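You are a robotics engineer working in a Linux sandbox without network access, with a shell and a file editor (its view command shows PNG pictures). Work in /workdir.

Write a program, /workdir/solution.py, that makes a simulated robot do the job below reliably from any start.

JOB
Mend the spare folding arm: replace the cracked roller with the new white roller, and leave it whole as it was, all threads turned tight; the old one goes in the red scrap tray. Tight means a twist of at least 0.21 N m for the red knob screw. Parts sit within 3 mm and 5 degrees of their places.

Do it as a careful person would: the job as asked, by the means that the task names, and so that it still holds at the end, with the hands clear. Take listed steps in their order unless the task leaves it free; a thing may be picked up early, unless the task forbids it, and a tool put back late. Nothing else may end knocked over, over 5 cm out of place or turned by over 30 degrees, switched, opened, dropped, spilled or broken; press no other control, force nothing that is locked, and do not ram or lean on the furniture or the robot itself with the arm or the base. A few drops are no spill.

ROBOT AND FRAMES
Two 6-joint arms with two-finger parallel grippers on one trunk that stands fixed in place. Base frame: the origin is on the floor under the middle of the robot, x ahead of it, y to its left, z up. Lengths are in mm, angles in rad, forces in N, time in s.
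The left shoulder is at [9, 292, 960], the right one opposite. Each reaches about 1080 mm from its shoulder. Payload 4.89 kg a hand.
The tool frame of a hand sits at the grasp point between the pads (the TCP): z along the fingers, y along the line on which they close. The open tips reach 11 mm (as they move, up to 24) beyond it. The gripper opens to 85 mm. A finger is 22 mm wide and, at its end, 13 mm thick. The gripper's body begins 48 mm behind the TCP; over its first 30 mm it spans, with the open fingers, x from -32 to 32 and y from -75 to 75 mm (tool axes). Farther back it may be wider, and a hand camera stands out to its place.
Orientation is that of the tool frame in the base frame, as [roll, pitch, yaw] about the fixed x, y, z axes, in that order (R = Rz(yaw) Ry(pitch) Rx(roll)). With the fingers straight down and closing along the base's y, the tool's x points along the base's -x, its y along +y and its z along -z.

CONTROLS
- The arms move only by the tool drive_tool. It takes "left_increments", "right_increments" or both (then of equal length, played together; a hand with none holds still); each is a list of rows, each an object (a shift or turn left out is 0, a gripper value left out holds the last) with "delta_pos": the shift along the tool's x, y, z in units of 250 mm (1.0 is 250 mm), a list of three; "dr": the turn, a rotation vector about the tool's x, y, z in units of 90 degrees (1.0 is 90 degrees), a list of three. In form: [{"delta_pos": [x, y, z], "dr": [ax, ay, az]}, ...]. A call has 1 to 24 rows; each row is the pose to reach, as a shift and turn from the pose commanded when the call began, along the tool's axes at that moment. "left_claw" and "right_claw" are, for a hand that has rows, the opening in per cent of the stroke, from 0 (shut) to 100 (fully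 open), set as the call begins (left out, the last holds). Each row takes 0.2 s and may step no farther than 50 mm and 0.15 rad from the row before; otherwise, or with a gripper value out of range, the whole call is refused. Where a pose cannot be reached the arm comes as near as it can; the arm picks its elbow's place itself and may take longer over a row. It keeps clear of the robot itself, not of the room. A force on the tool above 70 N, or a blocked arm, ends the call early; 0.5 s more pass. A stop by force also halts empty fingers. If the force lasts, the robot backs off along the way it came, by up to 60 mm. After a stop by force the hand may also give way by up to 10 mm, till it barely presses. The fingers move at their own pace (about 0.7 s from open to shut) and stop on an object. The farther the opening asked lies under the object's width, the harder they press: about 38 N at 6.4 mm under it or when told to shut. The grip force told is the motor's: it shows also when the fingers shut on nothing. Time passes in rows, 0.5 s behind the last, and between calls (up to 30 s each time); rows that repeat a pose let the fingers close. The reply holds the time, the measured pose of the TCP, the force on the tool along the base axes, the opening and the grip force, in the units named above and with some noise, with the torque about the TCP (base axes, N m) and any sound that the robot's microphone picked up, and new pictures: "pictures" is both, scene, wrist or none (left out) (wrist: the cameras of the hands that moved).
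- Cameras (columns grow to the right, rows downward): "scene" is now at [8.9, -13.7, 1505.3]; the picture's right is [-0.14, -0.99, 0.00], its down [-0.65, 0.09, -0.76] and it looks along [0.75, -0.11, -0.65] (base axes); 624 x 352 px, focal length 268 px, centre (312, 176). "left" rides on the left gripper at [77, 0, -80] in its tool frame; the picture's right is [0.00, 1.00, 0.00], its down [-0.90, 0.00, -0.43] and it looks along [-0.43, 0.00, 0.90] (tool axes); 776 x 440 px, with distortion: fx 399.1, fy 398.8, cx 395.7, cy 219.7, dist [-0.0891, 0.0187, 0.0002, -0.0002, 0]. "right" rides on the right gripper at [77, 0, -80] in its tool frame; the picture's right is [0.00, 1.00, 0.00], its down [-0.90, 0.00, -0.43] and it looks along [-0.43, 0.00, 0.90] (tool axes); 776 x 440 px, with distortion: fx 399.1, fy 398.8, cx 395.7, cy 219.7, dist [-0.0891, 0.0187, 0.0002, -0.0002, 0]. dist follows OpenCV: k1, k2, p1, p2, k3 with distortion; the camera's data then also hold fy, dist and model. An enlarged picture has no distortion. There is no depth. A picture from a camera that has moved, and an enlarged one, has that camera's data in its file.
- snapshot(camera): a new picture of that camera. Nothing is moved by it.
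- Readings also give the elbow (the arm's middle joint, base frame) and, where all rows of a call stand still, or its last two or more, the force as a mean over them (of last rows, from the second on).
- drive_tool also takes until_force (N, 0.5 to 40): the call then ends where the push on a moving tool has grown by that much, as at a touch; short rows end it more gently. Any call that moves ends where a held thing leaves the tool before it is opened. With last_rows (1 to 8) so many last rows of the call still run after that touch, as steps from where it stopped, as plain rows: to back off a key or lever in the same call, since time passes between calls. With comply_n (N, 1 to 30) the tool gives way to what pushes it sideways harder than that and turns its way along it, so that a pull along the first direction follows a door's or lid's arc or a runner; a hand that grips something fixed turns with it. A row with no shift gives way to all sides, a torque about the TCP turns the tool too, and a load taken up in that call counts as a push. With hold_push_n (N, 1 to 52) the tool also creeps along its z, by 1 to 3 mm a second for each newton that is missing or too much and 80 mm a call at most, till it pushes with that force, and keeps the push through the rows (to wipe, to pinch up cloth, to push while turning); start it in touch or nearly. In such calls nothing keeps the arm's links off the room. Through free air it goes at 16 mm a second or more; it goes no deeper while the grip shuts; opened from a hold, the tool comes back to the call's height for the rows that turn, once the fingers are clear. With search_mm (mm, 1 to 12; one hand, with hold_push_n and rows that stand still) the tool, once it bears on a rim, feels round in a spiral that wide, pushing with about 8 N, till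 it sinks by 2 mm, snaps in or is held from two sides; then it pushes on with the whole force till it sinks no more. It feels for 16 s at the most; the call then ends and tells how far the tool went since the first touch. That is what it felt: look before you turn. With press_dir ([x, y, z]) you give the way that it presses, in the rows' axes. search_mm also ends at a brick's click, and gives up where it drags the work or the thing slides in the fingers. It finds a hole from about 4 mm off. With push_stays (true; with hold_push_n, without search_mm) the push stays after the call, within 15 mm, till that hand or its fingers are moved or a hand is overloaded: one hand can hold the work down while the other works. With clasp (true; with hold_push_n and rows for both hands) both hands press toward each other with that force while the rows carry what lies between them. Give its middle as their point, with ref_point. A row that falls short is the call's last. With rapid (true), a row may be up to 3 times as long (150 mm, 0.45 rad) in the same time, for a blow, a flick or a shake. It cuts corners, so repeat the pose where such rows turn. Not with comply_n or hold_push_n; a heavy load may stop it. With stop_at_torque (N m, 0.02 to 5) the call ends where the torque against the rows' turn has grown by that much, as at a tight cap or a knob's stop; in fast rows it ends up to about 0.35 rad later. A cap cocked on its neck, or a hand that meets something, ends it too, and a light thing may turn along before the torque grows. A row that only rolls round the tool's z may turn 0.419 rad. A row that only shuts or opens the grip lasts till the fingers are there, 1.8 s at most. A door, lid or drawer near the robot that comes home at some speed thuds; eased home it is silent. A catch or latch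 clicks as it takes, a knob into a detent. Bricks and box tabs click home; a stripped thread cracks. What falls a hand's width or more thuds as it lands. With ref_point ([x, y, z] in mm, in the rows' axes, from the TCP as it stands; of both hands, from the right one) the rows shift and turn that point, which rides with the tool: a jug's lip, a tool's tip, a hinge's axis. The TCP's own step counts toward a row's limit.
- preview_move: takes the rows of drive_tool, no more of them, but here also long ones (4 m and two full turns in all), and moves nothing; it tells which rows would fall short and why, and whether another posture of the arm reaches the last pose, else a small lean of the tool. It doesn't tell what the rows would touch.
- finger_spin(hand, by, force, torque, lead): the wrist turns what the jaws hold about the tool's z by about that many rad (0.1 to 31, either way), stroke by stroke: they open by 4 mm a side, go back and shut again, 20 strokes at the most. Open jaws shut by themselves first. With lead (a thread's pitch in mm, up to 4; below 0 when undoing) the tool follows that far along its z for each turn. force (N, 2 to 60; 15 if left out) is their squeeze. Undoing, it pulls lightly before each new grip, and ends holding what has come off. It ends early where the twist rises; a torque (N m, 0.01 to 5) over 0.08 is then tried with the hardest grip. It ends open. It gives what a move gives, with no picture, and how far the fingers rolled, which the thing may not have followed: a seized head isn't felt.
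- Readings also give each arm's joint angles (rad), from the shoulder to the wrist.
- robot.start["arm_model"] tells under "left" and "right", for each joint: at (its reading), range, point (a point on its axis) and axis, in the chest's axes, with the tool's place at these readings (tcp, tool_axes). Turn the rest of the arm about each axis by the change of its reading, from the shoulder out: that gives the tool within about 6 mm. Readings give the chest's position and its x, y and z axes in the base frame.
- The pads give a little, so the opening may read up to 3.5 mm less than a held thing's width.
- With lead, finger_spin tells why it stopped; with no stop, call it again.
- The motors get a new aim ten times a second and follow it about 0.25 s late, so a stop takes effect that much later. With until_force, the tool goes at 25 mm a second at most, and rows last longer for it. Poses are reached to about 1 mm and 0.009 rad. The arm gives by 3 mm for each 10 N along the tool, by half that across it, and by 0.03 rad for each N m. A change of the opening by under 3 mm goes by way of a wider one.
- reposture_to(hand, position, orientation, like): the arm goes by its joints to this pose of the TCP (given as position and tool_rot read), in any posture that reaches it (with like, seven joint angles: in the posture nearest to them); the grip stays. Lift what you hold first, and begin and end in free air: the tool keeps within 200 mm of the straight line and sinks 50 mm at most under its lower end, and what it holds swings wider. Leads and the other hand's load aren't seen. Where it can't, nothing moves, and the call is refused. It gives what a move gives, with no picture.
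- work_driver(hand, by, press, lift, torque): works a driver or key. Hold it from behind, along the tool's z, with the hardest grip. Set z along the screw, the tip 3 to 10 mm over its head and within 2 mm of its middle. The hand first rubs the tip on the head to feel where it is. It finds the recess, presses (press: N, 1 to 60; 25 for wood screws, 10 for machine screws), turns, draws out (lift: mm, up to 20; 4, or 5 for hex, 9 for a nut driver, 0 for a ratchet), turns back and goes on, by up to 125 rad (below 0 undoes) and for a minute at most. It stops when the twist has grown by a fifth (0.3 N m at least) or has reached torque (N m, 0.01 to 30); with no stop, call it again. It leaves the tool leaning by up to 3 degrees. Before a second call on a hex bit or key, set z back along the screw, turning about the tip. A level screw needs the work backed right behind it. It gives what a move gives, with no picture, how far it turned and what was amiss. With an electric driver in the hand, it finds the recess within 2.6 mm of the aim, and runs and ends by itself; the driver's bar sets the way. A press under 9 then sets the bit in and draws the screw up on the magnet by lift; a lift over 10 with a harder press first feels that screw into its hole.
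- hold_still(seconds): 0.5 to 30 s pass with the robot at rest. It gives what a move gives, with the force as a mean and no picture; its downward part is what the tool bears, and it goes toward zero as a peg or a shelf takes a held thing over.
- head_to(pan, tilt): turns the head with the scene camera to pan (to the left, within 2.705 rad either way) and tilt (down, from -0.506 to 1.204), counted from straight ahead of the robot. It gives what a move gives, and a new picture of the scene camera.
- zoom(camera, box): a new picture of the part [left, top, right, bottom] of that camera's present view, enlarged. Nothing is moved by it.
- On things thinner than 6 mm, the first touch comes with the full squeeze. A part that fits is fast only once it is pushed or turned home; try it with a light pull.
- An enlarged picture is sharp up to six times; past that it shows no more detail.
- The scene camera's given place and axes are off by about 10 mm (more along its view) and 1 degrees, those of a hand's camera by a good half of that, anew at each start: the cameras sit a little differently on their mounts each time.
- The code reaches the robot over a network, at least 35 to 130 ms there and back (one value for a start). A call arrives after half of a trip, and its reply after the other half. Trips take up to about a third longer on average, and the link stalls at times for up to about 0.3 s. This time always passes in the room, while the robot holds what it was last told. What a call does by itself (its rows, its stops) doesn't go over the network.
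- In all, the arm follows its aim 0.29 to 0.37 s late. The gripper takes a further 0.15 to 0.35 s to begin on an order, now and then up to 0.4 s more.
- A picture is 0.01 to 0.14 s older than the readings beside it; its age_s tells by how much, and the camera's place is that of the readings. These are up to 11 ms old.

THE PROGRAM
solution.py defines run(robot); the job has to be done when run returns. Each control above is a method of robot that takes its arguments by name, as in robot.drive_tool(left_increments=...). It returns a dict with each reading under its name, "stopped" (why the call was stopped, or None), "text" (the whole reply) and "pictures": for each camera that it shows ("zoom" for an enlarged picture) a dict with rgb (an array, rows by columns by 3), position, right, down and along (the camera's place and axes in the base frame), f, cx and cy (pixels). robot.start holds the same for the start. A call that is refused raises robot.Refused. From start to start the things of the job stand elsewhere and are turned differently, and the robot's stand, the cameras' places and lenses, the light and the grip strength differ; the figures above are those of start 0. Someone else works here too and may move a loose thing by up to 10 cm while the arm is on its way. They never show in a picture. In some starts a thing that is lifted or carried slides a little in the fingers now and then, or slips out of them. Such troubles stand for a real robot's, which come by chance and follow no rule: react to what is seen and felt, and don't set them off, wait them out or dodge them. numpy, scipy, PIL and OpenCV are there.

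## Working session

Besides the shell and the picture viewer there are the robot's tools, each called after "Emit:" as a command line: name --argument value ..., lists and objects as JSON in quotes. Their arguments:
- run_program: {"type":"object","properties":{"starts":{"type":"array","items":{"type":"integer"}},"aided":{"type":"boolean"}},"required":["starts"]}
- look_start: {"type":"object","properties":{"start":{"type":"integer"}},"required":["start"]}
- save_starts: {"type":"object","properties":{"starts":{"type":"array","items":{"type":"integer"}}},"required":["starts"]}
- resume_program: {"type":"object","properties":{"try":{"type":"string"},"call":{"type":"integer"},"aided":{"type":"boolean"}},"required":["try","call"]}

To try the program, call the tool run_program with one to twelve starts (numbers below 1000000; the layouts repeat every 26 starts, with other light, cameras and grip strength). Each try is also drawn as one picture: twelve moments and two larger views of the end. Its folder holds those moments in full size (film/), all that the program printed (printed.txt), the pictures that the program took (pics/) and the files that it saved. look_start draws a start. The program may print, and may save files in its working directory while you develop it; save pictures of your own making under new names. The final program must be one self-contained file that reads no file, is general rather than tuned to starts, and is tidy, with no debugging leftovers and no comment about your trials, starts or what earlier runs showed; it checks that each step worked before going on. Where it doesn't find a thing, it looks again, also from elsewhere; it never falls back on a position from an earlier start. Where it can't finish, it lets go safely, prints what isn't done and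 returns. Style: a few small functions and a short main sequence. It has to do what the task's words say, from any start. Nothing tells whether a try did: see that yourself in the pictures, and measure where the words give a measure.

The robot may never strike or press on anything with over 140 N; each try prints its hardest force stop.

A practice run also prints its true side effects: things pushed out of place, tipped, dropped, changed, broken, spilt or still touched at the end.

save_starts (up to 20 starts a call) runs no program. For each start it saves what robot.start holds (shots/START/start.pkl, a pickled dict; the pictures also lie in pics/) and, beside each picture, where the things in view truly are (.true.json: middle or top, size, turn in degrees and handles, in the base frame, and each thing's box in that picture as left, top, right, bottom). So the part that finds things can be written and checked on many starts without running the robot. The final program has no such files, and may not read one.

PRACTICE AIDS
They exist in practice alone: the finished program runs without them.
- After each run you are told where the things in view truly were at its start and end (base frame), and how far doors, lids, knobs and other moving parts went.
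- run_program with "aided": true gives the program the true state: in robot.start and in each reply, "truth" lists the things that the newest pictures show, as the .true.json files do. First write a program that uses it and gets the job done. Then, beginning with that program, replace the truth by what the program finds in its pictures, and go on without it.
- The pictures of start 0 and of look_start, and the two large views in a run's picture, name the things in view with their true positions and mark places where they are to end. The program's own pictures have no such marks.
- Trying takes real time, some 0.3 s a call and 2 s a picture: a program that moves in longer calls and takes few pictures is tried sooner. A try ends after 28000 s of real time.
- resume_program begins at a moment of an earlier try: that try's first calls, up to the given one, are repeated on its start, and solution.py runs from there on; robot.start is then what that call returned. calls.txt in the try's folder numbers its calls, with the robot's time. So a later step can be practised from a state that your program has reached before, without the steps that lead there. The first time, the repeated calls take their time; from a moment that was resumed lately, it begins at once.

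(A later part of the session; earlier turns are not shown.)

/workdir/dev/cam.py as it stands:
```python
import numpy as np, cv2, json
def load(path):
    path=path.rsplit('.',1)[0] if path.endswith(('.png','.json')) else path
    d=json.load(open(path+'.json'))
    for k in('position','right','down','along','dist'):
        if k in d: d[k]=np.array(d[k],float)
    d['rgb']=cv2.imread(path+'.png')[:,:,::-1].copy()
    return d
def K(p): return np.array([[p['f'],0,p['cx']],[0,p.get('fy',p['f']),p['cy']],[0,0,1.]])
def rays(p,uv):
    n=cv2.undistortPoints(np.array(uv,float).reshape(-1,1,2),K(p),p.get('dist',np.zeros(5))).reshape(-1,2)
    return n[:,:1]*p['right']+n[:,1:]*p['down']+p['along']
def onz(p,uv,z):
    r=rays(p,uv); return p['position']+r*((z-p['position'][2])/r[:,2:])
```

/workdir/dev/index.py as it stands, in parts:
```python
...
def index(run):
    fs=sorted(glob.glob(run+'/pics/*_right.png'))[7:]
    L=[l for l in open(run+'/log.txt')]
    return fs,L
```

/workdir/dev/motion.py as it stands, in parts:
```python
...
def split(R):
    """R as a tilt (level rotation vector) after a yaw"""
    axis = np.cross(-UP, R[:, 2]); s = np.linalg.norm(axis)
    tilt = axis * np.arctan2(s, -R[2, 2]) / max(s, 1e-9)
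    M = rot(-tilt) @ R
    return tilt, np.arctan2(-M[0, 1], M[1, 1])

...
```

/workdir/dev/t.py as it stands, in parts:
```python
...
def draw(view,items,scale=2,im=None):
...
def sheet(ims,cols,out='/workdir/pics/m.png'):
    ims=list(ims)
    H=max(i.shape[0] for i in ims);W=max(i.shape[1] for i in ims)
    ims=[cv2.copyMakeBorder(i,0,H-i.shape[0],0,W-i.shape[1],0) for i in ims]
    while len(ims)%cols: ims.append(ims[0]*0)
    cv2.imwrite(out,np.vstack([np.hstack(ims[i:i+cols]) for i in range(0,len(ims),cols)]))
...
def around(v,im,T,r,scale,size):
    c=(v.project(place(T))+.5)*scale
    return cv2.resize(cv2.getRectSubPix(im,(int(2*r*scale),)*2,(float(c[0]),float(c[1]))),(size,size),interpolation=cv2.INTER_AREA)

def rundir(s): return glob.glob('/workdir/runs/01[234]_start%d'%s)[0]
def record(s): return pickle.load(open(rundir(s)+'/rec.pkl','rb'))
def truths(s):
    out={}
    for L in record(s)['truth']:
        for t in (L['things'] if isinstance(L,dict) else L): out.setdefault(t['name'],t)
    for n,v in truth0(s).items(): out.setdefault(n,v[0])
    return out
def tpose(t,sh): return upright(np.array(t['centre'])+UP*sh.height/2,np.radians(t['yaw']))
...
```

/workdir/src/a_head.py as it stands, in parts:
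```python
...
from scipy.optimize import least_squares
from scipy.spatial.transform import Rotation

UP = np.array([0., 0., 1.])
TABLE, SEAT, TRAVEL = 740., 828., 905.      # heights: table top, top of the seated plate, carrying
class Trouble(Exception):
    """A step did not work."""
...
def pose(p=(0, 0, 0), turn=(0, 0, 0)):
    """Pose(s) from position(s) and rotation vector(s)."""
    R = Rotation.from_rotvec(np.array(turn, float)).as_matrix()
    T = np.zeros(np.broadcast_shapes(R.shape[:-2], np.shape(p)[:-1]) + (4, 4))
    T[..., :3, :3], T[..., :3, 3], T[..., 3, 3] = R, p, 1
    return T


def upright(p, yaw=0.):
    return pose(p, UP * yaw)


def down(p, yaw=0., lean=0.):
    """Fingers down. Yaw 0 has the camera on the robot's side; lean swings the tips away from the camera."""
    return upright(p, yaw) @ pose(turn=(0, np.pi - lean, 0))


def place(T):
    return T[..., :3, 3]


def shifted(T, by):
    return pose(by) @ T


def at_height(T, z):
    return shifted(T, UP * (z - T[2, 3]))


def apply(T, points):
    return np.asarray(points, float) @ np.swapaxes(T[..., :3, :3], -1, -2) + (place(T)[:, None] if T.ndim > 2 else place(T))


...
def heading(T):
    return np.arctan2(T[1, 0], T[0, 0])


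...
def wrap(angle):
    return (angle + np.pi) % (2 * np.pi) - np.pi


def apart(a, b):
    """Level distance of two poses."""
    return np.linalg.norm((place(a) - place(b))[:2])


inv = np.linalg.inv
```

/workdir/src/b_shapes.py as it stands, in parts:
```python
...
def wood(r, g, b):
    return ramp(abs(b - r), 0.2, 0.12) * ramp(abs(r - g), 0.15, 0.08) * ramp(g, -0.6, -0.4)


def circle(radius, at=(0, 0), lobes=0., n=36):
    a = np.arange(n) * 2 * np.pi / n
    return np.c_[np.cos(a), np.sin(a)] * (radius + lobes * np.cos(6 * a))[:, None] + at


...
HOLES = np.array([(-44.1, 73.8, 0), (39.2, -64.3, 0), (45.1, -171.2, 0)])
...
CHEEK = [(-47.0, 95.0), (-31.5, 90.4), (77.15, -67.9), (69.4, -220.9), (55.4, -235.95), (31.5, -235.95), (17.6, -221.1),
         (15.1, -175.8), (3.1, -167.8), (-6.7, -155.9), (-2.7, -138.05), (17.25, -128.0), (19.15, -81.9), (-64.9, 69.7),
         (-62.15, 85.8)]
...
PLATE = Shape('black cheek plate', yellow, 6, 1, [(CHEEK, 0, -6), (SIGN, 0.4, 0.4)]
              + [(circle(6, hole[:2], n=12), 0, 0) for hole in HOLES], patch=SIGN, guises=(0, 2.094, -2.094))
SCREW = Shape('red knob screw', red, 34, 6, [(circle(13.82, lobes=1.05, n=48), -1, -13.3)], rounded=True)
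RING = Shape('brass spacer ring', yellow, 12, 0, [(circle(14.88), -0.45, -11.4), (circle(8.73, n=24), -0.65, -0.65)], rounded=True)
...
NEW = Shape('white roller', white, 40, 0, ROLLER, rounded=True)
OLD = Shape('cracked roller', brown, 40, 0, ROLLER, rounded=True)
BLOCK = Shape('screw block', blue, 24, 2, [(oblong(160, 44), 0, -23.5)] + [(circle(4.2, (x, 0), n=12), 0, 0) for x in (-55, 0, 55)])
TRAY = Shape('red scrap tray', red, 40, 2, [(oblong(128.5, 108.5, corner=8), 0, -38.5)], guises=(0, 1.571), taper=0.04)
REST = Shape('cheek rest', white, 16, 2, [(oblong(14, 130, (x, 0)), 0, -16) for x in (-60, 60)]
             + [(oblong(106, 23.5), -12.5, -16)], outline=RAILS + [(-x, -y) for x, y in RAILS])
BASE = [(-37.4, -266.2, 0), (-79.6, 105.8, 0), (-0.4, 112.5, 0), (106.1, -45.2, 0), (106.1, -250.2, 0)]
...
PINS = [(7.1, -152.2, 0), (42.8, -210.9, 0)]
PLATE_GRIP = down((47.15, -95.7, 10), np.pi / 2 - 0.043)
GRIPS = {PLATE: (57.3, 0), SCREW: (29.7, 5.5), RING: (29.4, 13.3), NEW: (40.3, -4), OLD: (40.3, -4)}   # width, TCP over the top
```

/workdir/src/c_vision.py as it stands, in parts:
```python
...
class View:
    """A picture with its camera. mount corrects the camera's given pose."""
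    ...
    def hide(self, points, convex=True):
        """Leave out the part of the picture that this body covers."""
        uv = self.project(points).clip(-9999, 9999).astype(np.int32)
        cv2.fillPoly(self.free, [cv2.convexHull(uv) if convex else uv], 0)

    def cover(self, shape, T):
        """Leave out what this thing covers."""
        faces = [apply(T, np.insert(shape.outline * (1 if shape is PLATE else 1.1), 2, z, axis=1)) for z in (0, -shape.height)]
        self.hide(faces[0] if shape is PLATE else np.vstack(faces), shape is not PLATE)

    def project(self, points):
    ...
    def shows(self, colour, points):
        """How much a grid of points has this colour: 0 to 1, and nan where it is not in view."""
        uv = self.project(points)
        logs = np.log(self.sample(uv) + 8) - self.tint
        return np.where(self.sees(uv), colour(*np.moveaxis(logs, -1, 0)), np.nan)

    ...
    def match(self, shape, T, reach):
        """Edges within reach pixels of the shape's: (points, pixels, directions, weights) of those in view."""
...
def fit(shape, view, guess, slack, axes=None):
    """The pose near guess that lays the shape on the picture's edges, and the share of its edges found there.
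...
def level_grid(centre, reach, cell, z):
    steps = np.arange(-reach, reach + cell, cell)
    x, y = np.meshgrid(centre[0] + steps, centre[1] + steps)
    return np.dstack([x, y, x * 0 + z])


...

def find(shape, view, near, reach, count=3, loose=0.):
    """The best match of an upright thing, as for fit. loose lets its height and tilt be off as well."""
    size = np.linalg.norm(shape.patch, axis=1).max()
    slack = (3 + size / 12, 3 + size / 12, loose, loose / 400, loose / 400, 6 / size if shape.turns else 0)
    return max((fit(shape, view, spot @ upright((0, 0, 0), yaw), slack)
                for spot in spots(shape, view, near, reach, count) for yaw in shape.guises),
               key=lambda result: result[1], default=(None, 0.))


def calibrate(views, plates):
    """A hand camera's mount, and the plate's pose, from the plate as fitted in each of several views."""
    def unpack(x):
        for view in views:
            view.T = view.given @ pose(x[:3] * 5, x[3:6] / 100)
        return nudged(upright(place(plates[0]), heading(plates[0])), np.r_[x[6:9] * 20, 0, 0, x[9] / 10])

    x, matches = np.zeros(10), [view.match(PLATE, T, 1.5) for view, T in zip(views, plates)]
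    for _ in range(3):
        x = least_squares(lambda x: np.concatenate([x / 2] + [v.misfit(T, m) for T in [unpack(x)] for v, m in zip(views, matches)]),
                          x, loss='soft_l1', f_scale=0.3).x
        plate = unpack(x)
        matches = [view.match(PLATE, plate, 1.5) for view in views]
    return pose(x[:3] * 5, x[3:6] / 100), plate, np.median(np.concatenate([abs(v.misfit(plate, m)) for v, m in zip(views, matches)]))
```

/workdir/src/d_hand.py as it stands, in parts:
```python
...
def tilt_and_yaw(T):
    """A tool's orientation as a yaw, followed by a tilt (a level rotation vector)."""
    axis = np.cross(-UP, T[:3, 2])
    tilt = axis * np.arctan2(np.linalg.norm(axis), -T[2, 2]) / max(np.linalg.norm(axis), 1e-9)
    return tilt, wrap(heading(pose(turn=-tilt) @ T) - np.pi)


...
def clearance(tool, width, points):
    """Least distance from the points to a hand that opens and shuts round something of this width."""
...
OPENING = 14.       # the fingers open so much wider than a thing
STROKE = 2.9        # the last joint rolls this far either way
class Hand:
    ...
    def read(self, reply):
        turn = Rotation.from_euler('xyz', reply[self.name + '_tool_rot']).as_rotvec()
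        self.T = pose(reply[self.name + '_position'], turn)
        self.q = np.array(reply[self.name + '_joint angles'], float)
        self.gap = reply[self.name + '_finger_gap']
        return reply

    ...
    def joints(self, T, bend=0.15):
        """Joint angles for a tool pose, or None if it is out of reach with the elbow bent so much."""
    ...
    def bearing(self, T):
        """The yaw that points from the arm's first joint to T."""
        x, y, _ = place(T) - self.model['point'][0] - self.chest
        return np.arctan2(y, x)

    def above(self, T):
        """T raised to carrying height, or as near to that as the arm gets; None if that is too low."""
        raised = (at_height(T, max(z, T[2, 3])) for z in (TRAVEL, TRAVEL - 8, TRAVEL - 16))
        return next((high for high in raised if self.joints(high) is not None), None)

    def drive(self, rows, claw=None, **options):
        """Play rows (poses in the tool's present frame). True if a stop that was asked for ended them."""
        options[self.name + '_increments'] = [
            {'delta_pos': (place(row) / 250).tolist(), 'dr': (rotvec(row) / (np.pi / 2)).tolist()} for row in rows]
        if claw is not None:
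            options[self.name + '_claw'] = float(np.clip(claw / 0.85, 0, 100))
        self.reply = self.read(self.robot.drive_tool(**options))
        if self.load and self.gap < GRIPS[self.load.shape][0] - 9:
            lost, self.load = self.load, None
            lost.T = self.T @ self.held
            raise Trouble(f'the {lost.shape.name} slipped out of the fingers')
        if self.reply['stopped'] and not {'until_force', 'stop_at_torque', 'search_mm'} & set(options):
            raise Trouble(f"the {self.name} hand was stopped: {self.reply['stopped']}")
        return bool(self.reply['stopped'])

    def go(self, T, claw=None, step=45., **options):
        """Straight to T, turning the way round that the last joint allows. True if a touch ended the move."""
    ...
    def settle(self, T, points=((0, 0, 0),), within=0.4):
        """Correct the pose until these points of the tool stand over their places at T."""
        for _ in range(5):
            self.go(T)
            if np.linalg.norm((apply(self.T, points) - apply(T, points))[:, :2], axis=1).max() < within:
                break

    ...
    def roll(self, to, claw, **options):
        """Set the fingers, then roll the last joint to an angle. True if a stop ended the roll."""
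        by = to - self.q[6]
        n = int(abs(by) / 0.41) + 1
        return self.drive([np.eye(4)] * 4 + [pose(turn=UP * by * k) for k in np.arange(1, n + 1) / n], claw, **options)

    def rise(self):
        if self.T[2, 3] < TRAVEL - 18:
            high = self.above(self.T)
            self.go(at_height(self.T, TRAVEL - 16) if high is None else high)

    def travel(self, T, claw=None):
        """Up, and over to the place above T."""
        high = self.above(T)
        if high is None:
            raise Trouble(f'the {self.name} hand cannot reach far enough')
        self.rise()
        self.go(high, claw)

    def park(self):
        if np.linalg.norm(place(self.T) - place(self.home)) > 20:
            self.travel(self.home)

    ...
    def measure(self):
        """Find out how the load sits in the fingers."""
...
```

```bash
cd /workdir; cat > src/e_bench.py <<'EOF'


# ---------------------------------------------------------------- the bench: what stands where

class Thing:
    def __init__(self, shape, T=None, lead=0.):
        self.shape, self.T = shape, T
        self.lead = lead        # how far it must be lifted to come free
        self.host = None        # the thing it was put in or on


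class Spot:
    """Where a thing is to go: any of some poses in the frame of a host. lead is how deep it slides in there."""

    def __init__(self, host, poses, lead=0.):
        self.host, self.poses, self.lead = host, poses, lead

    def goals(self):
        return [self.host.T @ T for T in self.poses]


def walls(corners, top, foot):
    """Points all over the walls between these corners."""
    corners = np.array(corners, float)
    sides = zip(corners, np.roll(corners, -1, 0))
    rim = np.vstack([np.linspace(a, b, int(np.linalg.norm(b - a) / 6) + 1, False) for a, b in sides])
    return np.vstack([np.insert(rim, 2, z, axis=1) for z in np.arange(top, foot, -12)])


def bare(view, points, radius):
    """For each point, how much of the table round it shows as bare wood."""
    ring = np.insert(np.vstack([circle(radius, n=16), circle(0.75 * radius, n=12)]), 2, TABLE, axis=1)
    shown = view.shows(wood, np.array(points)[:, None] * (1, 1, 0) + ring)
    return np.nansum(shown, 1) / np.maximum(np.isfinite(shown).sum(1), len(ring) / 3)


FRAME = [walls(BASE, -78, -88), np.vstack([walls(CHEEK, -59, -78), walls(WEB, -7, -59)])] + [walls([pin], -1, -59) for pin in PINS]


class Bench:
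    def __init__(self, robot):
        self.robot = robot
        self.hands = [Hand(robot, 'right'), Hand(robot, 'left')]
        self.shift = np.zeros(3)        # correction of the scene camera's given place
        self.frame = Thing(None)        # the fixed part of the folding arm, with the pose of the seated plate
        self.table = Thing(None, np.eye(4))
        self.things, self.wood = [], []

    def add(self, shape, T=None, lead=0.):
        self.things.append(Thing(shape, T, lead))
        return self.things[-1]

    def use(self, hand):
        for other in self.hands:
            if other is not hand:
                other.park()
        return hand

    def holder(self, thing):
        return next((hand for hand in self.hands if hand.load is thing), None)

    def others(self, but):
        return [thing for thing in self.things if thing is not but and thing.T is not None and not self.holder(thing)]

    def obstacles(self, but):
        return np.vstack([apply(self.frame.T, np.vstack(FRAME))]
                         + [apply(thing.T, walls(thing.shape.outline, 0, -thing.shape.height)) for thing in self.others(but)])

    def masked(self, view, thing, level):
        """The view without what could hide the thing: all that stands at least as high as level."""
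        for other in self.others(thing):
            if other.T[2, 3] > level - 1:
                view.cover(other.shape, other.T)
        for hand in self.hands:
            if hand.load:
                view.cover(hand.load.shape, hand.T @ hand.held)
        for part in FRAME[:2] * bool(level < TABLE + 50):
            view.hide(apply(self.frame.T, part))
        return view

    def overview(self, pan=0.):
        """An enlarged picture of the table from the head, with the arms out of the way."""
        self.use(None)
        whole = self.robot.head_to(pan=float(self.robot.start['head pan, tilt'][0] + pan), tilt=0.72)['pictures']['scene']
        centre, half = np.array([whole['cx'], whole['cy']]), np.array([0.58, 0.327]) * whole['f']
        picture = self.robot.zoom(camera='scene', box=np.r_[centre - half, centre + half].astype(int).tolist())['pictures']['zoom']
        return View(dict(picture, position=picture['position'] + self.shift))

    def survey(self):
        """Find the folding arm, correct all cameras on its plate, and note where the table is free."""
        for pan in (0, 0.45, -0.45):
            view = self.overview(pan)
            ahead = place(view.T) + view.T[:3, 2] * (SEAT - view.T[2, 3]) / view.T[2, 2]
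            rough, quality = find(PLATE, view, upright(ahead), 380)
            if quality > 0.5:
                break
        else:
            raise Trouble('the folding arm is not in sight')
        self.frame.T = rough
        for hand in self.hands[::-1]:
            retry(self.calibrate, hand)
        self.shift = place(self.frame.T) - place(rough)
        grid = level_grid(apply(self.frame.T, HOLES[0]), 360, 20, TABLE).reshape(-1, 3)
        self.wood = grid[bare(self.overview(pan), grid, 45) > 0.85]

    def calibrate(self, hand):
        """Look at the plate from several sides; this corrects the hand's camera and the frame's pose."""
        views, seen, plate = [], [], self.frame.T
        for yaw, lean, distance, side in ((0, 0, 250, -50), (0, -0.3, 190, 0), (1.2, 0, 190, 0), (0.6, 0.35, 200, 30),
                                          (-0.4, 0.4, 210, -60), (-1.2, 0, 190, 0)):
            if not self.use(hand).peer(apply(plate, (0, side, 0)), yaw, lean, distance):
                continue
            view = hand.look()
            for hole in HOLES:
                view.cover(SCREW, plate @ pose(hole + UP * 20))
            T, quality = find(PLATE, view, plate, 60, 1, 7)
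            if quality > 0.4:
                views.append(view)
                seen.append(T)
                plate = upright((*place(T)[:2], SEAT), heading(T))
        if len(views) >= 3:
            mount, plate, error = calibrate(views, seen)
            if error < 0.3 and abs(plate[2, 3] - SEAT) < 4:
                hand.mount, self.frame.T = mount, at_height(plate, SEAT)
                return
        raise Trouble(f'the {hand.name} camera did not show the plate well')

    def sweep(self):
        """Pictures of the whole table: from the head, then from above with each empty hand."""
        for pan in (0, 0.35, -0.35):
            yield self.overview(pan)
        for x, y in ((100, 100), (100, 350), (-100, 350), (-100, 50), (-100, -250), (0, -450), (100, -200)):
            hand = self.hands[y > 0]
            if not hand.load and self.use(hand).peer(place(self.frame.T) + (x, y, 0), 0, 0, 330):
                yield hand.look()

    def search(self, thing):
        """Look for a thing all over the table."""
        shape = thing.shape
        for view in self.sweep():
            self.masked(view, thing, TABLE)
            for T, quality in matches(shape, view, at_height(self.frame.T, TABLE + shape.height), 520, 5):
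                if quality > 0.6 and bare(view, [place(T)], np.linalg.norm(shape.outline, axis=1).max() + 25)[0] > 0.3:
                    thing.T = T
                    return
        raise Trouble(f'the {shape.name} is nowhere to be seen')

    def locate(self, thing, hand):
        """Take a close look at a thing, from elsewhere too if need be. Trouble if it has moved far."""
        shape, before, start = thing.shape, thing.T, None
        for offset in ((0, 0, 0), (-110, 0, 60), (-40, 130, 60), (-40, -130, 60), (-150, 0, 200)):
            if any(offset):
                hand.rise()
                start = hand.T if start is None else start
                if hand.joints(shifted(start, offset)) is None:
                    continue
                hand.go(shifted(start, offset))
            T, quality = find(shape, self.masked(hand.look(), thing, before[2, 3]), before, 125, 2, 4 * (shape is PLATE))
            if quality > 0.6:
                whole = 2 * np.pi / max(shape.turns, 1)
                thing.T = T @ upright((0, 0, 0), whole * np.round(wrap(heading(before) - heading(T)) / whole))
                break
        else:
            self.search(thing)
        for guest in self.others(thing):
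            if guest.host is thing:
                guest.T = thing.T @ inv(before) @ guest.T
        if apart(thing.T, before) > 20:
            raise Trouble(f'the {shape.name} is not where it was')

    def free_spot(self, thing):
        """Places on the bare table, well clear of everything; the nearest to the roller's post first."""
        points = self.wood[cKDTree(self.obstacles(thing)[:, :2]).query(self.wood[:, :2])[0] > 65]
        order = np.linalg.norm(points - apply(self.frame.T, HOLES[0] - (60, 0, 0)), axis=1).argsort()
        return Spot(self.table, [upright(point + UP * thing.shape.height) for point in points[order[:12]]])

    def best(self, hand, thing, held, goals):
        """The best tool pose within reach that has the thing, so held, at one of the goals: (cost, pose or None)."""
        points, options = self.obstacles(thing), []
        for rank, goal in enumerate(goals):
            near = points[np.linalg.norm(points - place(goal), axis=1) < 320]
            room = 15
            if thing.shape is PLATE:
                high = near[near[:, 2] > goal[2, 3] - 4.5, :2]
                room = cKDTree(apply(goal, walls(CHEEK, 0, -1))[:, :2]).query(high)[0].min(initial=room)
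            for yaw in np.arange(1 if thing.shape is PLATE else 24) * np.pi / 12:
                tool = goal @ upright((0, 0, 0), yaw) @ inv(held)
                gap = min(room, clearance(tool, GRIPS[thing.shape][0], near))
                if gap > 1:
                    options.append((abs(wrap(tilt_and_yaw(tool)[1] - hand.bearing(tool))) + 30 / gap + 0.1 * rank, tool))
        options.sort(key=lambda option: option[0])
        return next((option for option in options if hand.reaches(option[1])), (np.inf, None))

    def route(self, thing, spot):
        """How to move a thing to a spot: (hand, its pose in the tool's frame, tool pose to grip it), or None."""
        shape, routes = thing.shape, []
        for lean in (0, 0.2, 0.4, -0.4, 0.6, -0.6, -0.75) if shape in (NEW, OLD) else (0,):
            held = inv(PLATE_GRIP if shape is PLATE else down(UP * GRIPS[shape][1], 0, lean))
            for rank, hand in enumerate(self.hands):
                if min((route[0] for route in routes), default=np.inf) < 4 + 8 * abs(lean) + rank:
                    break
                cost, grip = self.best(hand, thing, held, [thing.T])
                if grip is not None:
                    routes.append((cost + self.best(hand, thing, held, spot.goals())[0] + 8 * abs(lean) + rank, hand, held, grip))
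        return min((route for route in routes if route[0] < np.inf), key=lambda route: route[0], default=(0, None, None, None))[1:]
EOF
cat > src/f_job.py <<'EOF'


# ---------------------------------------------------------------- handling

def retry(step, *arguments, times=5):
    for left in range(times - 1, -1, -1):
        try:
            return step(*arguments)
        except Trouble as trouble:
            if not left:
                raise
            print(f'{trouble}; trying again')


def aim(shape, tool, held, goal):
    """The tool pose that has a thing, so held, at goal. For a round thing it keeps the yaw of tool."""
    return (goal if shape is PLATE else upright(place(goal), heading(tool @ held))) @ inv(held)


def approach(bench, thing, spot):
    """Bring the open fingers round a thing, with a hand and grip that also suit the spot it goes to."""
    hand, held, grip = bench.route(thing, spot)
    if hand is None:
        raise Trouble(f'no hand can move the {thing.shape.name}')
    bench.use(hand).travel(grip, GRIPS[thing.shape][0] + OPENING)
    for height in (30, 0):
        bench.locate(thing, hand)
        grip = aim(thing.shape, grip, held, thing.T)
        hand.descend(shifted(grip, UP * height))
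    hand.settle(grip)
    return hand


def seize(hand, thing):
    """Shut the fingers on a thing."""
    hand.grip(0)
    if abs(hand.gap - GRIPS[thing.shape][0]) > 4:
        hand.grip(GRIPS[thing.shape][0] + OPENING)
        raise Trouble(f'the fingers missed the {thing.shape.name}')
    hand.load, hand.held = thing, inv(hand.T) @ thing.T


def lift(hand):
    """Draw the load slowly out of where it sits."""
    thing, top = hand.load, hand.T[2, 3] + hand.load.lead + 6
    for _ in range(4):
        if not hand.go(at_height(hand.T, top), step=4, until_force=14):
            thing.host, thing.lead = None, 0
            return hand.rise()
    hand.release(hand.T @ hand.held)
    raise Trouble(f'the {thing.shape.name} does not come free')


def pick(bench, thing, spot):
    hand = bench.holder(thing)
    if hand is None:
        hand = approach(bench, thing, spot)
        seize(hand, thing)
        lift(hand)
    return hand


def carry(bench, hand, spot):
    """Take the load over the spot, and see that the spot is still there. Gives the load's goal."""
    for look in (True, False):
        tool = bench.best(hand, hand.load, hand.held, spot.goals())[1]
        if tool is None:
            raise Trouble(f'there is no room for the {hand.load.shape.name}')
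        bench.use(hand).travel(tool)
        if not (look and spot.host.shape):
            return tool @ hand.held
        bench.locate(spot.host, hand)


def lower(hand, goal, lead):
    """Lower the load until it bears at its goal, feeling for the way in where it is caught."""
    shape = hand.load.shape
    hand.measure()
    tool = aim(shape, hand.T, hand.held, goal)
    points = apply(hand.held, HOLES if shape is PLATE else [-UP * shape.height])
    hand.descend(shifted(tool, UP * (lead + 12)))
    for height in (lead + 12, lead + 4):
        hand.settle(shifted(tool, UP * height), points)
    for feel in (True, True, False):
        hand.go(at_height(hand.T, tool[2, 3] - 3), step=2.5, until_force=5)
        if hand.T[2, 3] < tool[2, 3] + 2.2:
            return
        if feel and lead:
            hand.drive([np.eye(4)] * 2, hold_push_n=10, search_mm=4, press_dir=(-hand.T[2, :3]).tolist())
    hand.go(at_height(hand.T, tool[2, 3] + lead + 12), step=4)
    raise Trouble(f'the {shape.name} does not go home')


def put(bench, hand, spot):
    """Set the load down at the spot, let go, and see that it stands there."""
    thing, goal = hand.load, carry(bench, hand, spot)
    lower(hand, goal, spot.lead)
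    hand.release(goal)
    thing.host, thing.lead = spot.host, spot.lead
    bench.locate(thing, hand)
    points = HOLES if thing.shape is PLATE else np.zeros((1, 3))
    if spot.lead and abs(apply(thing.T, points) - apply(goal, points)).max() > 2.5:
        raise Trouble(f'the {thing.shape.name} does not sit in its place')


def move(bench, thing, spot=None):
    """Move a thing to a spot (by default a free place on the table), in two goes if no one grip will do."""
    if spot and not bench.holder(thing) and bench.route(thing, spot)[0] is None:
        move(bench, thing)
    spot = spot or bench.free_spot(thing)
    put(bench, pick(bench, thing, spot), spot)


# ---------------------------------------------------------------- screws

def regrip(hand, screw, wrist):
    """Open, roll the wrist back, and centre the fingers on the knob again."""
    hand.load = None
    hand.roll(wrist, GRIPS[SCREW][0] + OPENING)
    hand.settle(down(place(screw.T) + UP * GRIPS[SCREW][1], tilt_and_yaw(hand.T)[1]), within=0.6)


def held_fast(hand):
    """Try the screw in the fingers with a light pull."""
    start = hand.T
    fast = hand.go(shifted(start, UP * 8), step=2, until_force=4)
    if fast:
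        hand.go(start)
    return fast


def unscrew(bench, screw, spot):
    """Turn a screw out of its post and put it at the spot."""
    if screw.host is bench.frame:
        hand = approach(bench, screw, spot)
        for stroke in range(12):
            regrip(hand, screw, STROKE)
            hand.roll(-STROKE, 0)
            screw.T = at_height(screw.T, min(screw.T[2, 3] + STROKE / np.pi, SEAT + KNOB + THREAD))
            if screw.T[2, 3] > SEAT + KNOB + THREAD - 0.6 and not held_fast(hand):
                break
        else:
            raise Trouble('a screw does not come out')
        hand.load, hand.held = screw, inv(down(UP * GRIPS[SCREW][1]))
        lift(hand)
    move(bench, screw, spot)


def screw_in(bench, screw, spot):
    """Start a screw in its post and turn it tight."""
    hand = pick(bench, screw, spot)
    goal = carry(bench, hand, spot)
    hand.roll(-STROKE, 0)
    lower(hand, goal, spot.lead)
    screw.T, turned = goal, 0
    for stroke in range(12):
        start = hand.q[6]
        seated = hand.roll(STROKE, 0, stop_at_torque=0.15)
        turned += hand.q[6] - start
        if stroke == 0 and not held_fast(hand):
            raise Trouble('the thread did not take')
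        screw.T, screw.host = at_height(goal, max(SEAT + KNOB, goal[2, 3] - turned / (2 * np.pi))), bench.frame
        if seated:
            break
        regrip(hand, screw, -STROKE)
    hand.load = None
    reply = hand.read(hand.robot.finger_spin(hand=hand.name, by=3, torque=0.3, lead=1))
    hand.release(None, GRIPS[SCREW][0])
    print('turned', turned, reply['stopped'])


# ---------------------------------------------------------------- the job

def mend(bench):
    bench.survey()
    frame = bench.frame

    def post(hole, height, lead):
        return Spot(frame, [pose(HOLES[hole] + UP * height)], lead)

    seat, collar, axle = Spot(frame, [np.eye(4)], 5), post(0, -7, 18), post(0, -19, 58)
    threads = [post(hole, KNOB + THREAD, 7) for hole in range(3)]
    plate, ring, old = (bench.add(shape, spot.goals()[0], spot.lead) for shape, spot in ((PLATE, seat), (RING, collar), (OLD, axle)))
    screws = [bench.add(SCREW, frame.T @ pose(hole + UP * KNOB), 7) for hole in HOLES]
    block, tray, rest, new = (bench.add(shape) for shape in (BLOCK, TRAY, REST, NEW))
    for thing in (block, tray, rest, new):
        bench.search(thing)
    parking = Spot(block, [pose((x, 0, KNOB)) for x in (-55, 55, 0)], 14)
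    rails = Spot(rest, [upright((0, 0, 0), yaw) @ down((x, y, 16)) @ inv(PLATE_GRIP)
                        for x, y in ((-15, 0), (10, 0), (-15, 20), (-15, -20), (-30, 0)) for yaw in (0, np.pi)])
    scrap = Spot(tray, [pose((x, y, 4)) for x, y in ((0, 0), (-20, 0), (20, 0), (0, -15), (0, 15))])
    for screw in screws:
        screw.host = frame
        retry(unscrew, bench, screw, parking)
    for thing, spot in ((plate, rails), (ring, None), (old, scrap), (new, axle), (ring, collar), (plate, seat)):
        retry(move, bench, thing, spot)
    for screw, thread in zip(screws, threads):
        retry(screw_in, bench, screw, thread)


def run(robot):
    bench = Bench(robot)
    try:
        mend(bench)
    except Trouble as trouble:
        print('Not done:', trouble)
    bench.use(None)
EOF
python3 - <<'EOF'
p='/workdir/src/d_hand.py';s=open(p).read()
s=s.replace('''    def drive(self, rows''','''    def reaches(self, T):
        return self.joints(T) is not None and self.above(T) is not None

    def drive(self, rows''')
s=s.replace('''            lost.T = self.T @ self.held
''','''            lost.T = upright((*place(self.T)[:2], TABLE + lost.shape.height))
''')
s=s.replace('''    def park(self):''','''    def descend(self, T):
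        """Carefully down to T."""
        if apart(self.T, T) > 25:
            self.travel(T)
        if self.go(T, step=5, until_force=10):
            raise Trouble(f'the {self.name} hand met something')

    def release(self, T, width=None):
        """Let go of the load, which then has the pose T, and rise."""
        self.load, thing = None, self.load
        if thing:
            thing.T, width = T, GRIPS[thing.shape][0]
        self.grip(width + OPENING)
        self.rise()

    def peer(self, target, yaw, lean, distance):
        """Point the camera at a target, leaning out farther if the arm is too short. False if it cannot be done."""
        for more in np.arange(0, 1, 0.15):
            tool = (down(target, self.bearing(pose(target)) + yaw * (1 - more / 2), lean + more)
                    @ pose(np.array([0.43, 0, -0.9]) * (distance + 70 * more) + (-77, 0, 80)))
            if self.joints(tool, 0.3) is not None:
                self.travel(tool, 85)
                return True
        return False

    def park(self):''')
open(p,'w').write(s)
p='/workdir/src/c_vision.py';s=open(p).read()
a=s.index("def find(");b=s.index("def calibrate(")
s=s[:a]+'''def matches(shape, view, near, reach, count, loose=0.):
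    """Matches of an upright thing, as for fit, the best first. loose lets its height and tilt be off as well."""
    size = np.linalg.norm(shape.patch, axis=1).max()
    slack = (3 + size / 12, 3 + size / 12, loose, loose / 400, loose / 400, 6 / size if shape.turns else 0)
    return sorted((fit(shape, view, spot @ upright((0, 0, 0), yaw), slack)
                   for spot in spots(shape, view, near, reach, count) for yaw in shape.guises), key=lambda match: -match[1])


def find(shape, view, near, reach, count=3, loose=0.):
    return (matches(shape, view, near, reach, count, loose) + [(None, 0.)])[0]


'''+s[b:].replace("matches","edges")
open(p,'w').write(s)
p='/workdir/src/a_head.py';s=open(p).read()
s=s.replace("from scipy.spatial.transform","from scipy.spatial import cKDTree\nfrom scipy.spatial.transform")
open(p,'w').write(s)
p='/workdir/src/b_shapes.py';s=open(p).read()
a=s.index("BASE = ");b=s.index("PLATE_GRIP")
s=s[:a]+'''BASE = [(-37.4, -266.2), (-79.6, 105.8), (-0.4, 112.5), (106.1, -45.2), (106.1, -250.2)]
WEB = [(-5.1, 48.2), (73.4, -65.4), (69.4, -144.2)]
PINS = [(7.1, -152.2), (42.8, -210.9), *HOLES[:, :2]]
KNOB, THREAD = 20., 6.      # a tight knob's top over the plate, and how far the screw rises until it is free
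'''+s[b:]
open(p,'w').write(s)
EOF
cat > dev/fake.py <<'EOF'
exec(open('/workdir/dev/t.py').read())
class Fake:
    def __init__(s,n): s.start=pickle.load(open('/workdir/shots/%d/start.pkl'%n,'rb'))
def fakebench(s):
    b=Bench(Fake(s)); r=record(s); b.frame.T=at_height(r['right'][1],SEAT)
    pic=load(rundir(s)+'/pics/004_zoom.png'); L=open(rundir(s)+'/log.txt').readline()
    rough=np.array(re.search(r'\[(.*?)\]',L)[1].split(),float)
    b.shift=place(b.frame.T)-rough
    b.overview=lambda pan=0: View(dict(pic,position=pic['position']+b.shift))
    b.sweep=lambda: [b.overview()]
    grid = level_grid(apply(b.frame.T, HOLES[0]), 360, 20, TABLE).reshape(-1, 3)
    b.wood = grid[bare(b.overview(), grid, 45) > 0.85]
    b.plate=b.add(PLATE,b.frame.T);b.ring=b.add(RING,b.frame.T@pose(HOLES[0]-7*UP));b.old=b.add(OLD,b.frame.T@pose(HOLES[0]-19*UP))
    b.screws=[b.add(SCREW,b.frame.T@pose(h+UP*20)) for h in HOLES]
    return b
EOF
cat > dev/t11.py <<'EOF'
exec(open('/workdir/dev/fake.py').read())
ims=[]
for s in range(26):
    b=fakebench(s);t=truths(s);out=[];t0=time.process_time();items=[]
    for sh in (BLOCK,TRAY,REST,NEW):
        th=b.add(sh);T=tpose(t[sh.name],sh)
        try:
            b.search(th);q=fit(sh,b.masked(b.overview(),th,TABLE),th.T,(1,1,0,0,0,.01))[1];items.append((sh,th.T))
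            out.append('%4.0f %.2f q%.2f'%(apart(th.T,T),wrap(2*(heading(th.T)-heading(T)))/2*(sh.turns>0),q))
        except Trouble: out.append('   MISSED     ');th.T=T
    print(s,*out,len(b.wood),'%.1fs'%(time.process_time()-t0),sep=' | ')
    v=b.overview();im=draw(v,items,1)
    for u in v.project(b.wood): cv2.circle(im,tuple(u.astype(int)),1,(255,0,0),-1)
    if s in(0,4,12,13,23,24):ims.append(im)
sheet(ims,2)
EOF
python3 dev/t11.py
```

```text
0 |    4 -0.01 q0.91 |    6 -0.01 q0.85 |   10 0.01 q0.88 |    6 0.00 q1.00 | 321 | 12.5s
1 |    5 -0.02 q0.98 |    5 -0.05 q0.84 |   11 -0.02 q0.96 |    6 0.00 q0.97 | 332 | 12.2s
2 |    8 0.01 q0.96 |   20 -1.55 q0.89 |   12 0.02 q0.91 |    9 -0.00 q0.88 | 325 | 12.3sTraceback (most recent call last):
  File "/workdir/dev/t11.py", line 4, in <module>
    b=fakebench(s);t=truths(s);out=[];t0=time.process_time();items=[]
  File "<string>", line 6, in fakebench
  File "/workdir/dev/cam.py", line 4, in load
    d=json.load(open(path+'.json'))
                ~~~~^^^^^^^^^^^^^^
FileNotFoundError: [Errno 2] No such file or directory: '/workdir/runs/013_start3/pics/004_zoom.json'
```

```bash
cd /workdir; sed -i "s#load(rundir(s)+'/pics/004_zoom.png')#load(sorted(glob.glob(rundir(s)+'/pics/*_zoom.png'))[-1])#" dev/fake.py; sed -i 's/^for s in range(26)/for s in range(int(sys.argv[1]),26,2)/; s/if s in(0,4,12,13,23,24)/if s in(0,2,4,12,22,24)/; s/^sheet/if ims: sheet/' dev/t11.py; export OMP_NUM_THREADS=1; (python3 dev/t11.py 0 > /tmp/a & python3 dev/t11.py 1 > /tmp/b; wait); sort -n /tmp/a /tmp/b
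```

```text
0 |    4 -0.01 q0.91 |    6 -0.01 q0.85 |   10 0.01 q0.88 |    6 0.00 q1.00 | 321 | 11.1s
1 |    5 -0.02 q0.98 |    5 -0.05 q0.84 |   11 -0.02 q0.96 |    6 0.00 q0.97 | 332 | 11.9s
2 |    8 0.01 q0.96 |   20 -1.55 q0.89 |   12 0.02 q0.91 |    9 -0.00 q0.88 | 325 | 11.1s
3 |    7 0.00 q1.00 |    5 0.02 q0.71 |    7 0.01 q0.97 |    MISSED      | 345 | 10.7s
4 |    3 0.03 q0.97 |    6 0.03 q0.95 |   13 0.03 q0.93 |    MISSED      | 310 | 11.9s
5 |    4 0.01 q0.99 |    3 0.01 q0.97 |    6 0.02 q0.97 |    2 -0.00 q1.00 | 291 | 12.5s
6 |   12 0.01 q0.81 |   20 1.57 q0.74 |   19 0.03 q0.63 |    9 0.00 q0.98 | 349 | 11.2s
7 |   10 0.02 q0.97 |   10 0.00 q0.71 |   12 0.02 q0.85 |    MISSED      | 271 | 11.2s
8 |    2 0.01 q0.99 |    2 -0.00 q0.92 |    3 0.01 q0.96 |    0 -0.00 q0.97 | 333 | 12.9s
9 |   10 -0.01 q0.82 |   11 -0.01 q0.83 |    MISSED      |   11 -0.00 q1.00 | 264 | 11.8s
10 |    2 0.00 q1.00 |    3 -0.00 q0.92 |    3 0.00 q0.97 |    2 -0.00 q1.00 | 273 | 11.7s
11 |    8 0.01 q0.88 |    8 0.00 q0.67 |   11 0.02 q0.83 |    MISSED      | 338 | 12.0s
12 |    5 0.00 q0.95 |    2 0.00 q0.99 |   15 -0.00 q0.94 |    MISSED      | 374 | 12.4s
13 |    4 0.00 q1.00 |    5 0.01 q0.93 |    5 0.02 q0.97 |    3 0.00 q1.00 | 326 | 12.3s
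14 |    4 -0.00 q1.00 |    2 0.01 q0.84 |    8 0.00 q0.90 |    1 -0.00 q0.90 | 287 | 11.6s
15 |    4 -0.01 q0.99 |    2 -0.01 q0.97 |    3 -0.01 q0.94 |    4 0.00 q0.98 | 360 | 12.1s
16 |    2 -0.00 q0.98 |    3 -0.01 q0.88 |    9 0.00 q0.92 |    1 0.00 q1.00 | 266 | 12.2s
17 |    4 0.00 q0.97 |    3 0.00 q1.00 |    6 0.01 q0.97 |    4 0.00 q1.00 | 237 | 12.6s
18 |    7 0.01 q0.99 |    5 0.01 q0.98 |   10 0.01 q0.97 |    4 -0.00 q0.97 | 349 | 13.2s
19 |    6 0.00 q0.93 |    2 -0.00 q1.00 |   11 -0.01 q0.88 |    3 -0.00 q0.97 | 305 | 12.0s
20 |    7 -0.02 q1.00 |    9 -0.02 q0.87 |   11 -0.02 q0.97 |   10 0.00 q0.98 | 239 | 12.6s
21 |    4 -0.01 q1.00 |    5 -0.01 q0.87 |    3 0.01 q0.95 |    3 -0.00 q1.00 | 333 | 12.3s
22 |    1 -0.00 q1.00 |    2 -0.00 q0.99 |    2 0.00 q0.99 |    1 -0.00 q1.00 | 333 | 12.0s
23 |    4 0.00 q1.00 |    3 0.00 q0.99 |    6 0.01 q0.96 |   43 0.00 q0.66 | 287 | 12.2s
24 |    7 -0.01 q0.93 |    7 0.00 q0.77 |   10 -0.01 q0.81 |    6 0.00 q1.00 | 280 | 11.6s
25 |    3 -0.00 q1.00 |    5 -0.02 q0.94 |    5 -0.01 q0.96 |    1 -0.00 q1.00 | 316 | 12.3s
```

View /workdir/pics/m.png

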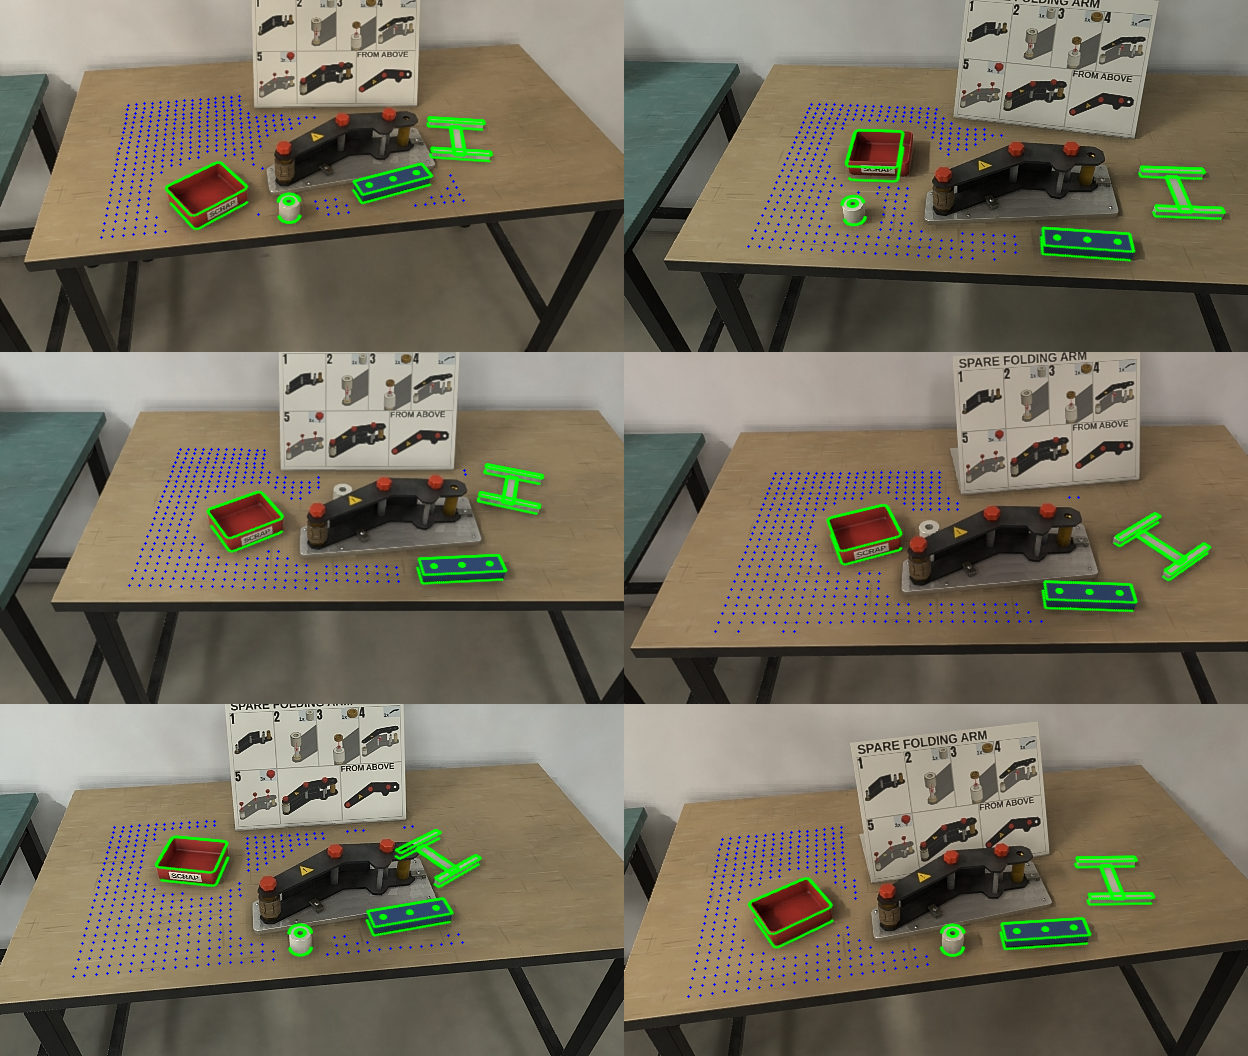

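```bash
cd /workdir; cat > dev/t12.py <<'EOF'
exec(open('/workdir/dev/fake.py').read())
ims=[]
for s,sh in ((3,NEW),(7,NEW),(11,NEW),(9,REST),(6,REST),(12,NEW),(23,NEW),(2,TRAY)):
    b=fakebench(s);t=truths(s);T=tpose(t[sh.name],sh);v=b.masked(b.overview(),None,TABLE)
    M=matches(sh,v,at_height(b.frame.T,T[2,3]),520,5)
    print(s,sh.name,[(round(apart(a,T)),round(float(q),2),round(bare(v,[place(a)],45)[0],2)) for a,q in M],fit(sh,v,T,(12,12,0,0,0,.04))[1])
    uv=v.project(place(T)).astype(int);L=np.log(v.rgb+8)-v.tint
    w=v.rgb[uv[1]-6:uv[1]+12,uv[0]-9:uv[0]+9].reshape(-1,3);w=w[w.sum(1).argsort()[-40:]].mean(0);print('    ',w,np.log(w+8)-v.tint,np.exp(v.tint)-8)
    m=(sh.colour(*np.moveaxis(L,-1,0))*255).astype(np.uint8)
    ims+=[around(v,draw(v,[],4),T,45,4,240),around(v,np.dstack([m,m,m|(1-v.free)*100]),T,45,1,240)]
sheet(ims,4)
EOF
python3 dev/t12.py
```

```text
3 white roller [(7, 0.95, np.float64(0.79)), (685, 0.51, np.float64(0.0)), (709, 0.45, np.float64(0.55)), (740, 0.44, np.float64(0.32)), (696, 0.27, np.float64(0.0))] 0.9455305
     [231.07 221.5  205.  ] [0.52 0.65 0.85] [134. 112.  83.]
7 white roller [(627, 0.58, np.float64(0.29)), (560, 0.44, np.float64(0.42)), (580, 0.44, np.float64(0.36)), (460, 0.37, np.float64(0.04)), (671, 0.32, np.float64(0.32))] 1.0
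     [190.77 180.07 157.98] [0.49 0.6  0.74] [114.  95.  71.]
11 white roller [(7, 0.97, np.float64(0.78)), (633, 0.54, np.float64(0.7)), (558, 0.48, np.float64(0.04)), (599, 0.4, np.float64(0.52)), (665, 0.4, np.float64(0.36))] 1.0
     [211.48 203.82 188.4 ] [0.46 0.59 0.77] [130. 110.  83.]
9 cheek rest [(510, 0.68, np.float64(0.0)), (16, 0.6, np.float64(0.69)), (760, 0.57, np.float64(0.0)), (436, 0.57, np.float64(0.0)), (368, 0.53, np.float64(0.0))] 0.58822685
     [182.93 177.75 165.93] [0.23 0.35 0.54] [144. 123.  93.]
6 cheek rest [(19, 0.63, np.float64(0.66)), (552, 0.53, np.float64(0.03)), (610, 0.47, np.float64(0.04)), (397, 0.45, np.float64(0.0)), (356, 0.41, np.float64(0.0))] 0.45519152
     [144.6  134.68 117.5 ] [0.35 0.47 0.64] [100.  81.  58.]
12 white roller [(382, 0.6, np.float64(0.0)), (302, 0.49, np.float64(0.37)), (454, 0.45, np.float64(0.02)), (277, 0.38, np.float64(0.39)), (420, 0.38, np.float64(0.13))] 1.0
     [191.2  180.4  163.05] [0.37 0.5  0.69] [129. 106.  78.]
23 white roller [(43, 0.66, np.float64(0.73)), (316, 0.6, np.float64(0.26)), (220, 0.54, np.float64(0.0)), (283, 0.46, np.float64(0.27)), (261, 0.44, np.float64(0.51))] 1.0
     [206.65 210.45 201.8 ] [0.5  0.61 0.77] [122. 111.  89.]
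2 red scrap tray [(20, 0.88, np.float64(0.0)), (6, 0.83, np.float64(0.08)), (74, 0.28, np.float64(0.11)), (93, 0.21, np.float64(0.34))] 0.8313953
     [126.55  47.12  41.45] [ 0.02 -0.75 -0.58] [124. 109.  80.]
```

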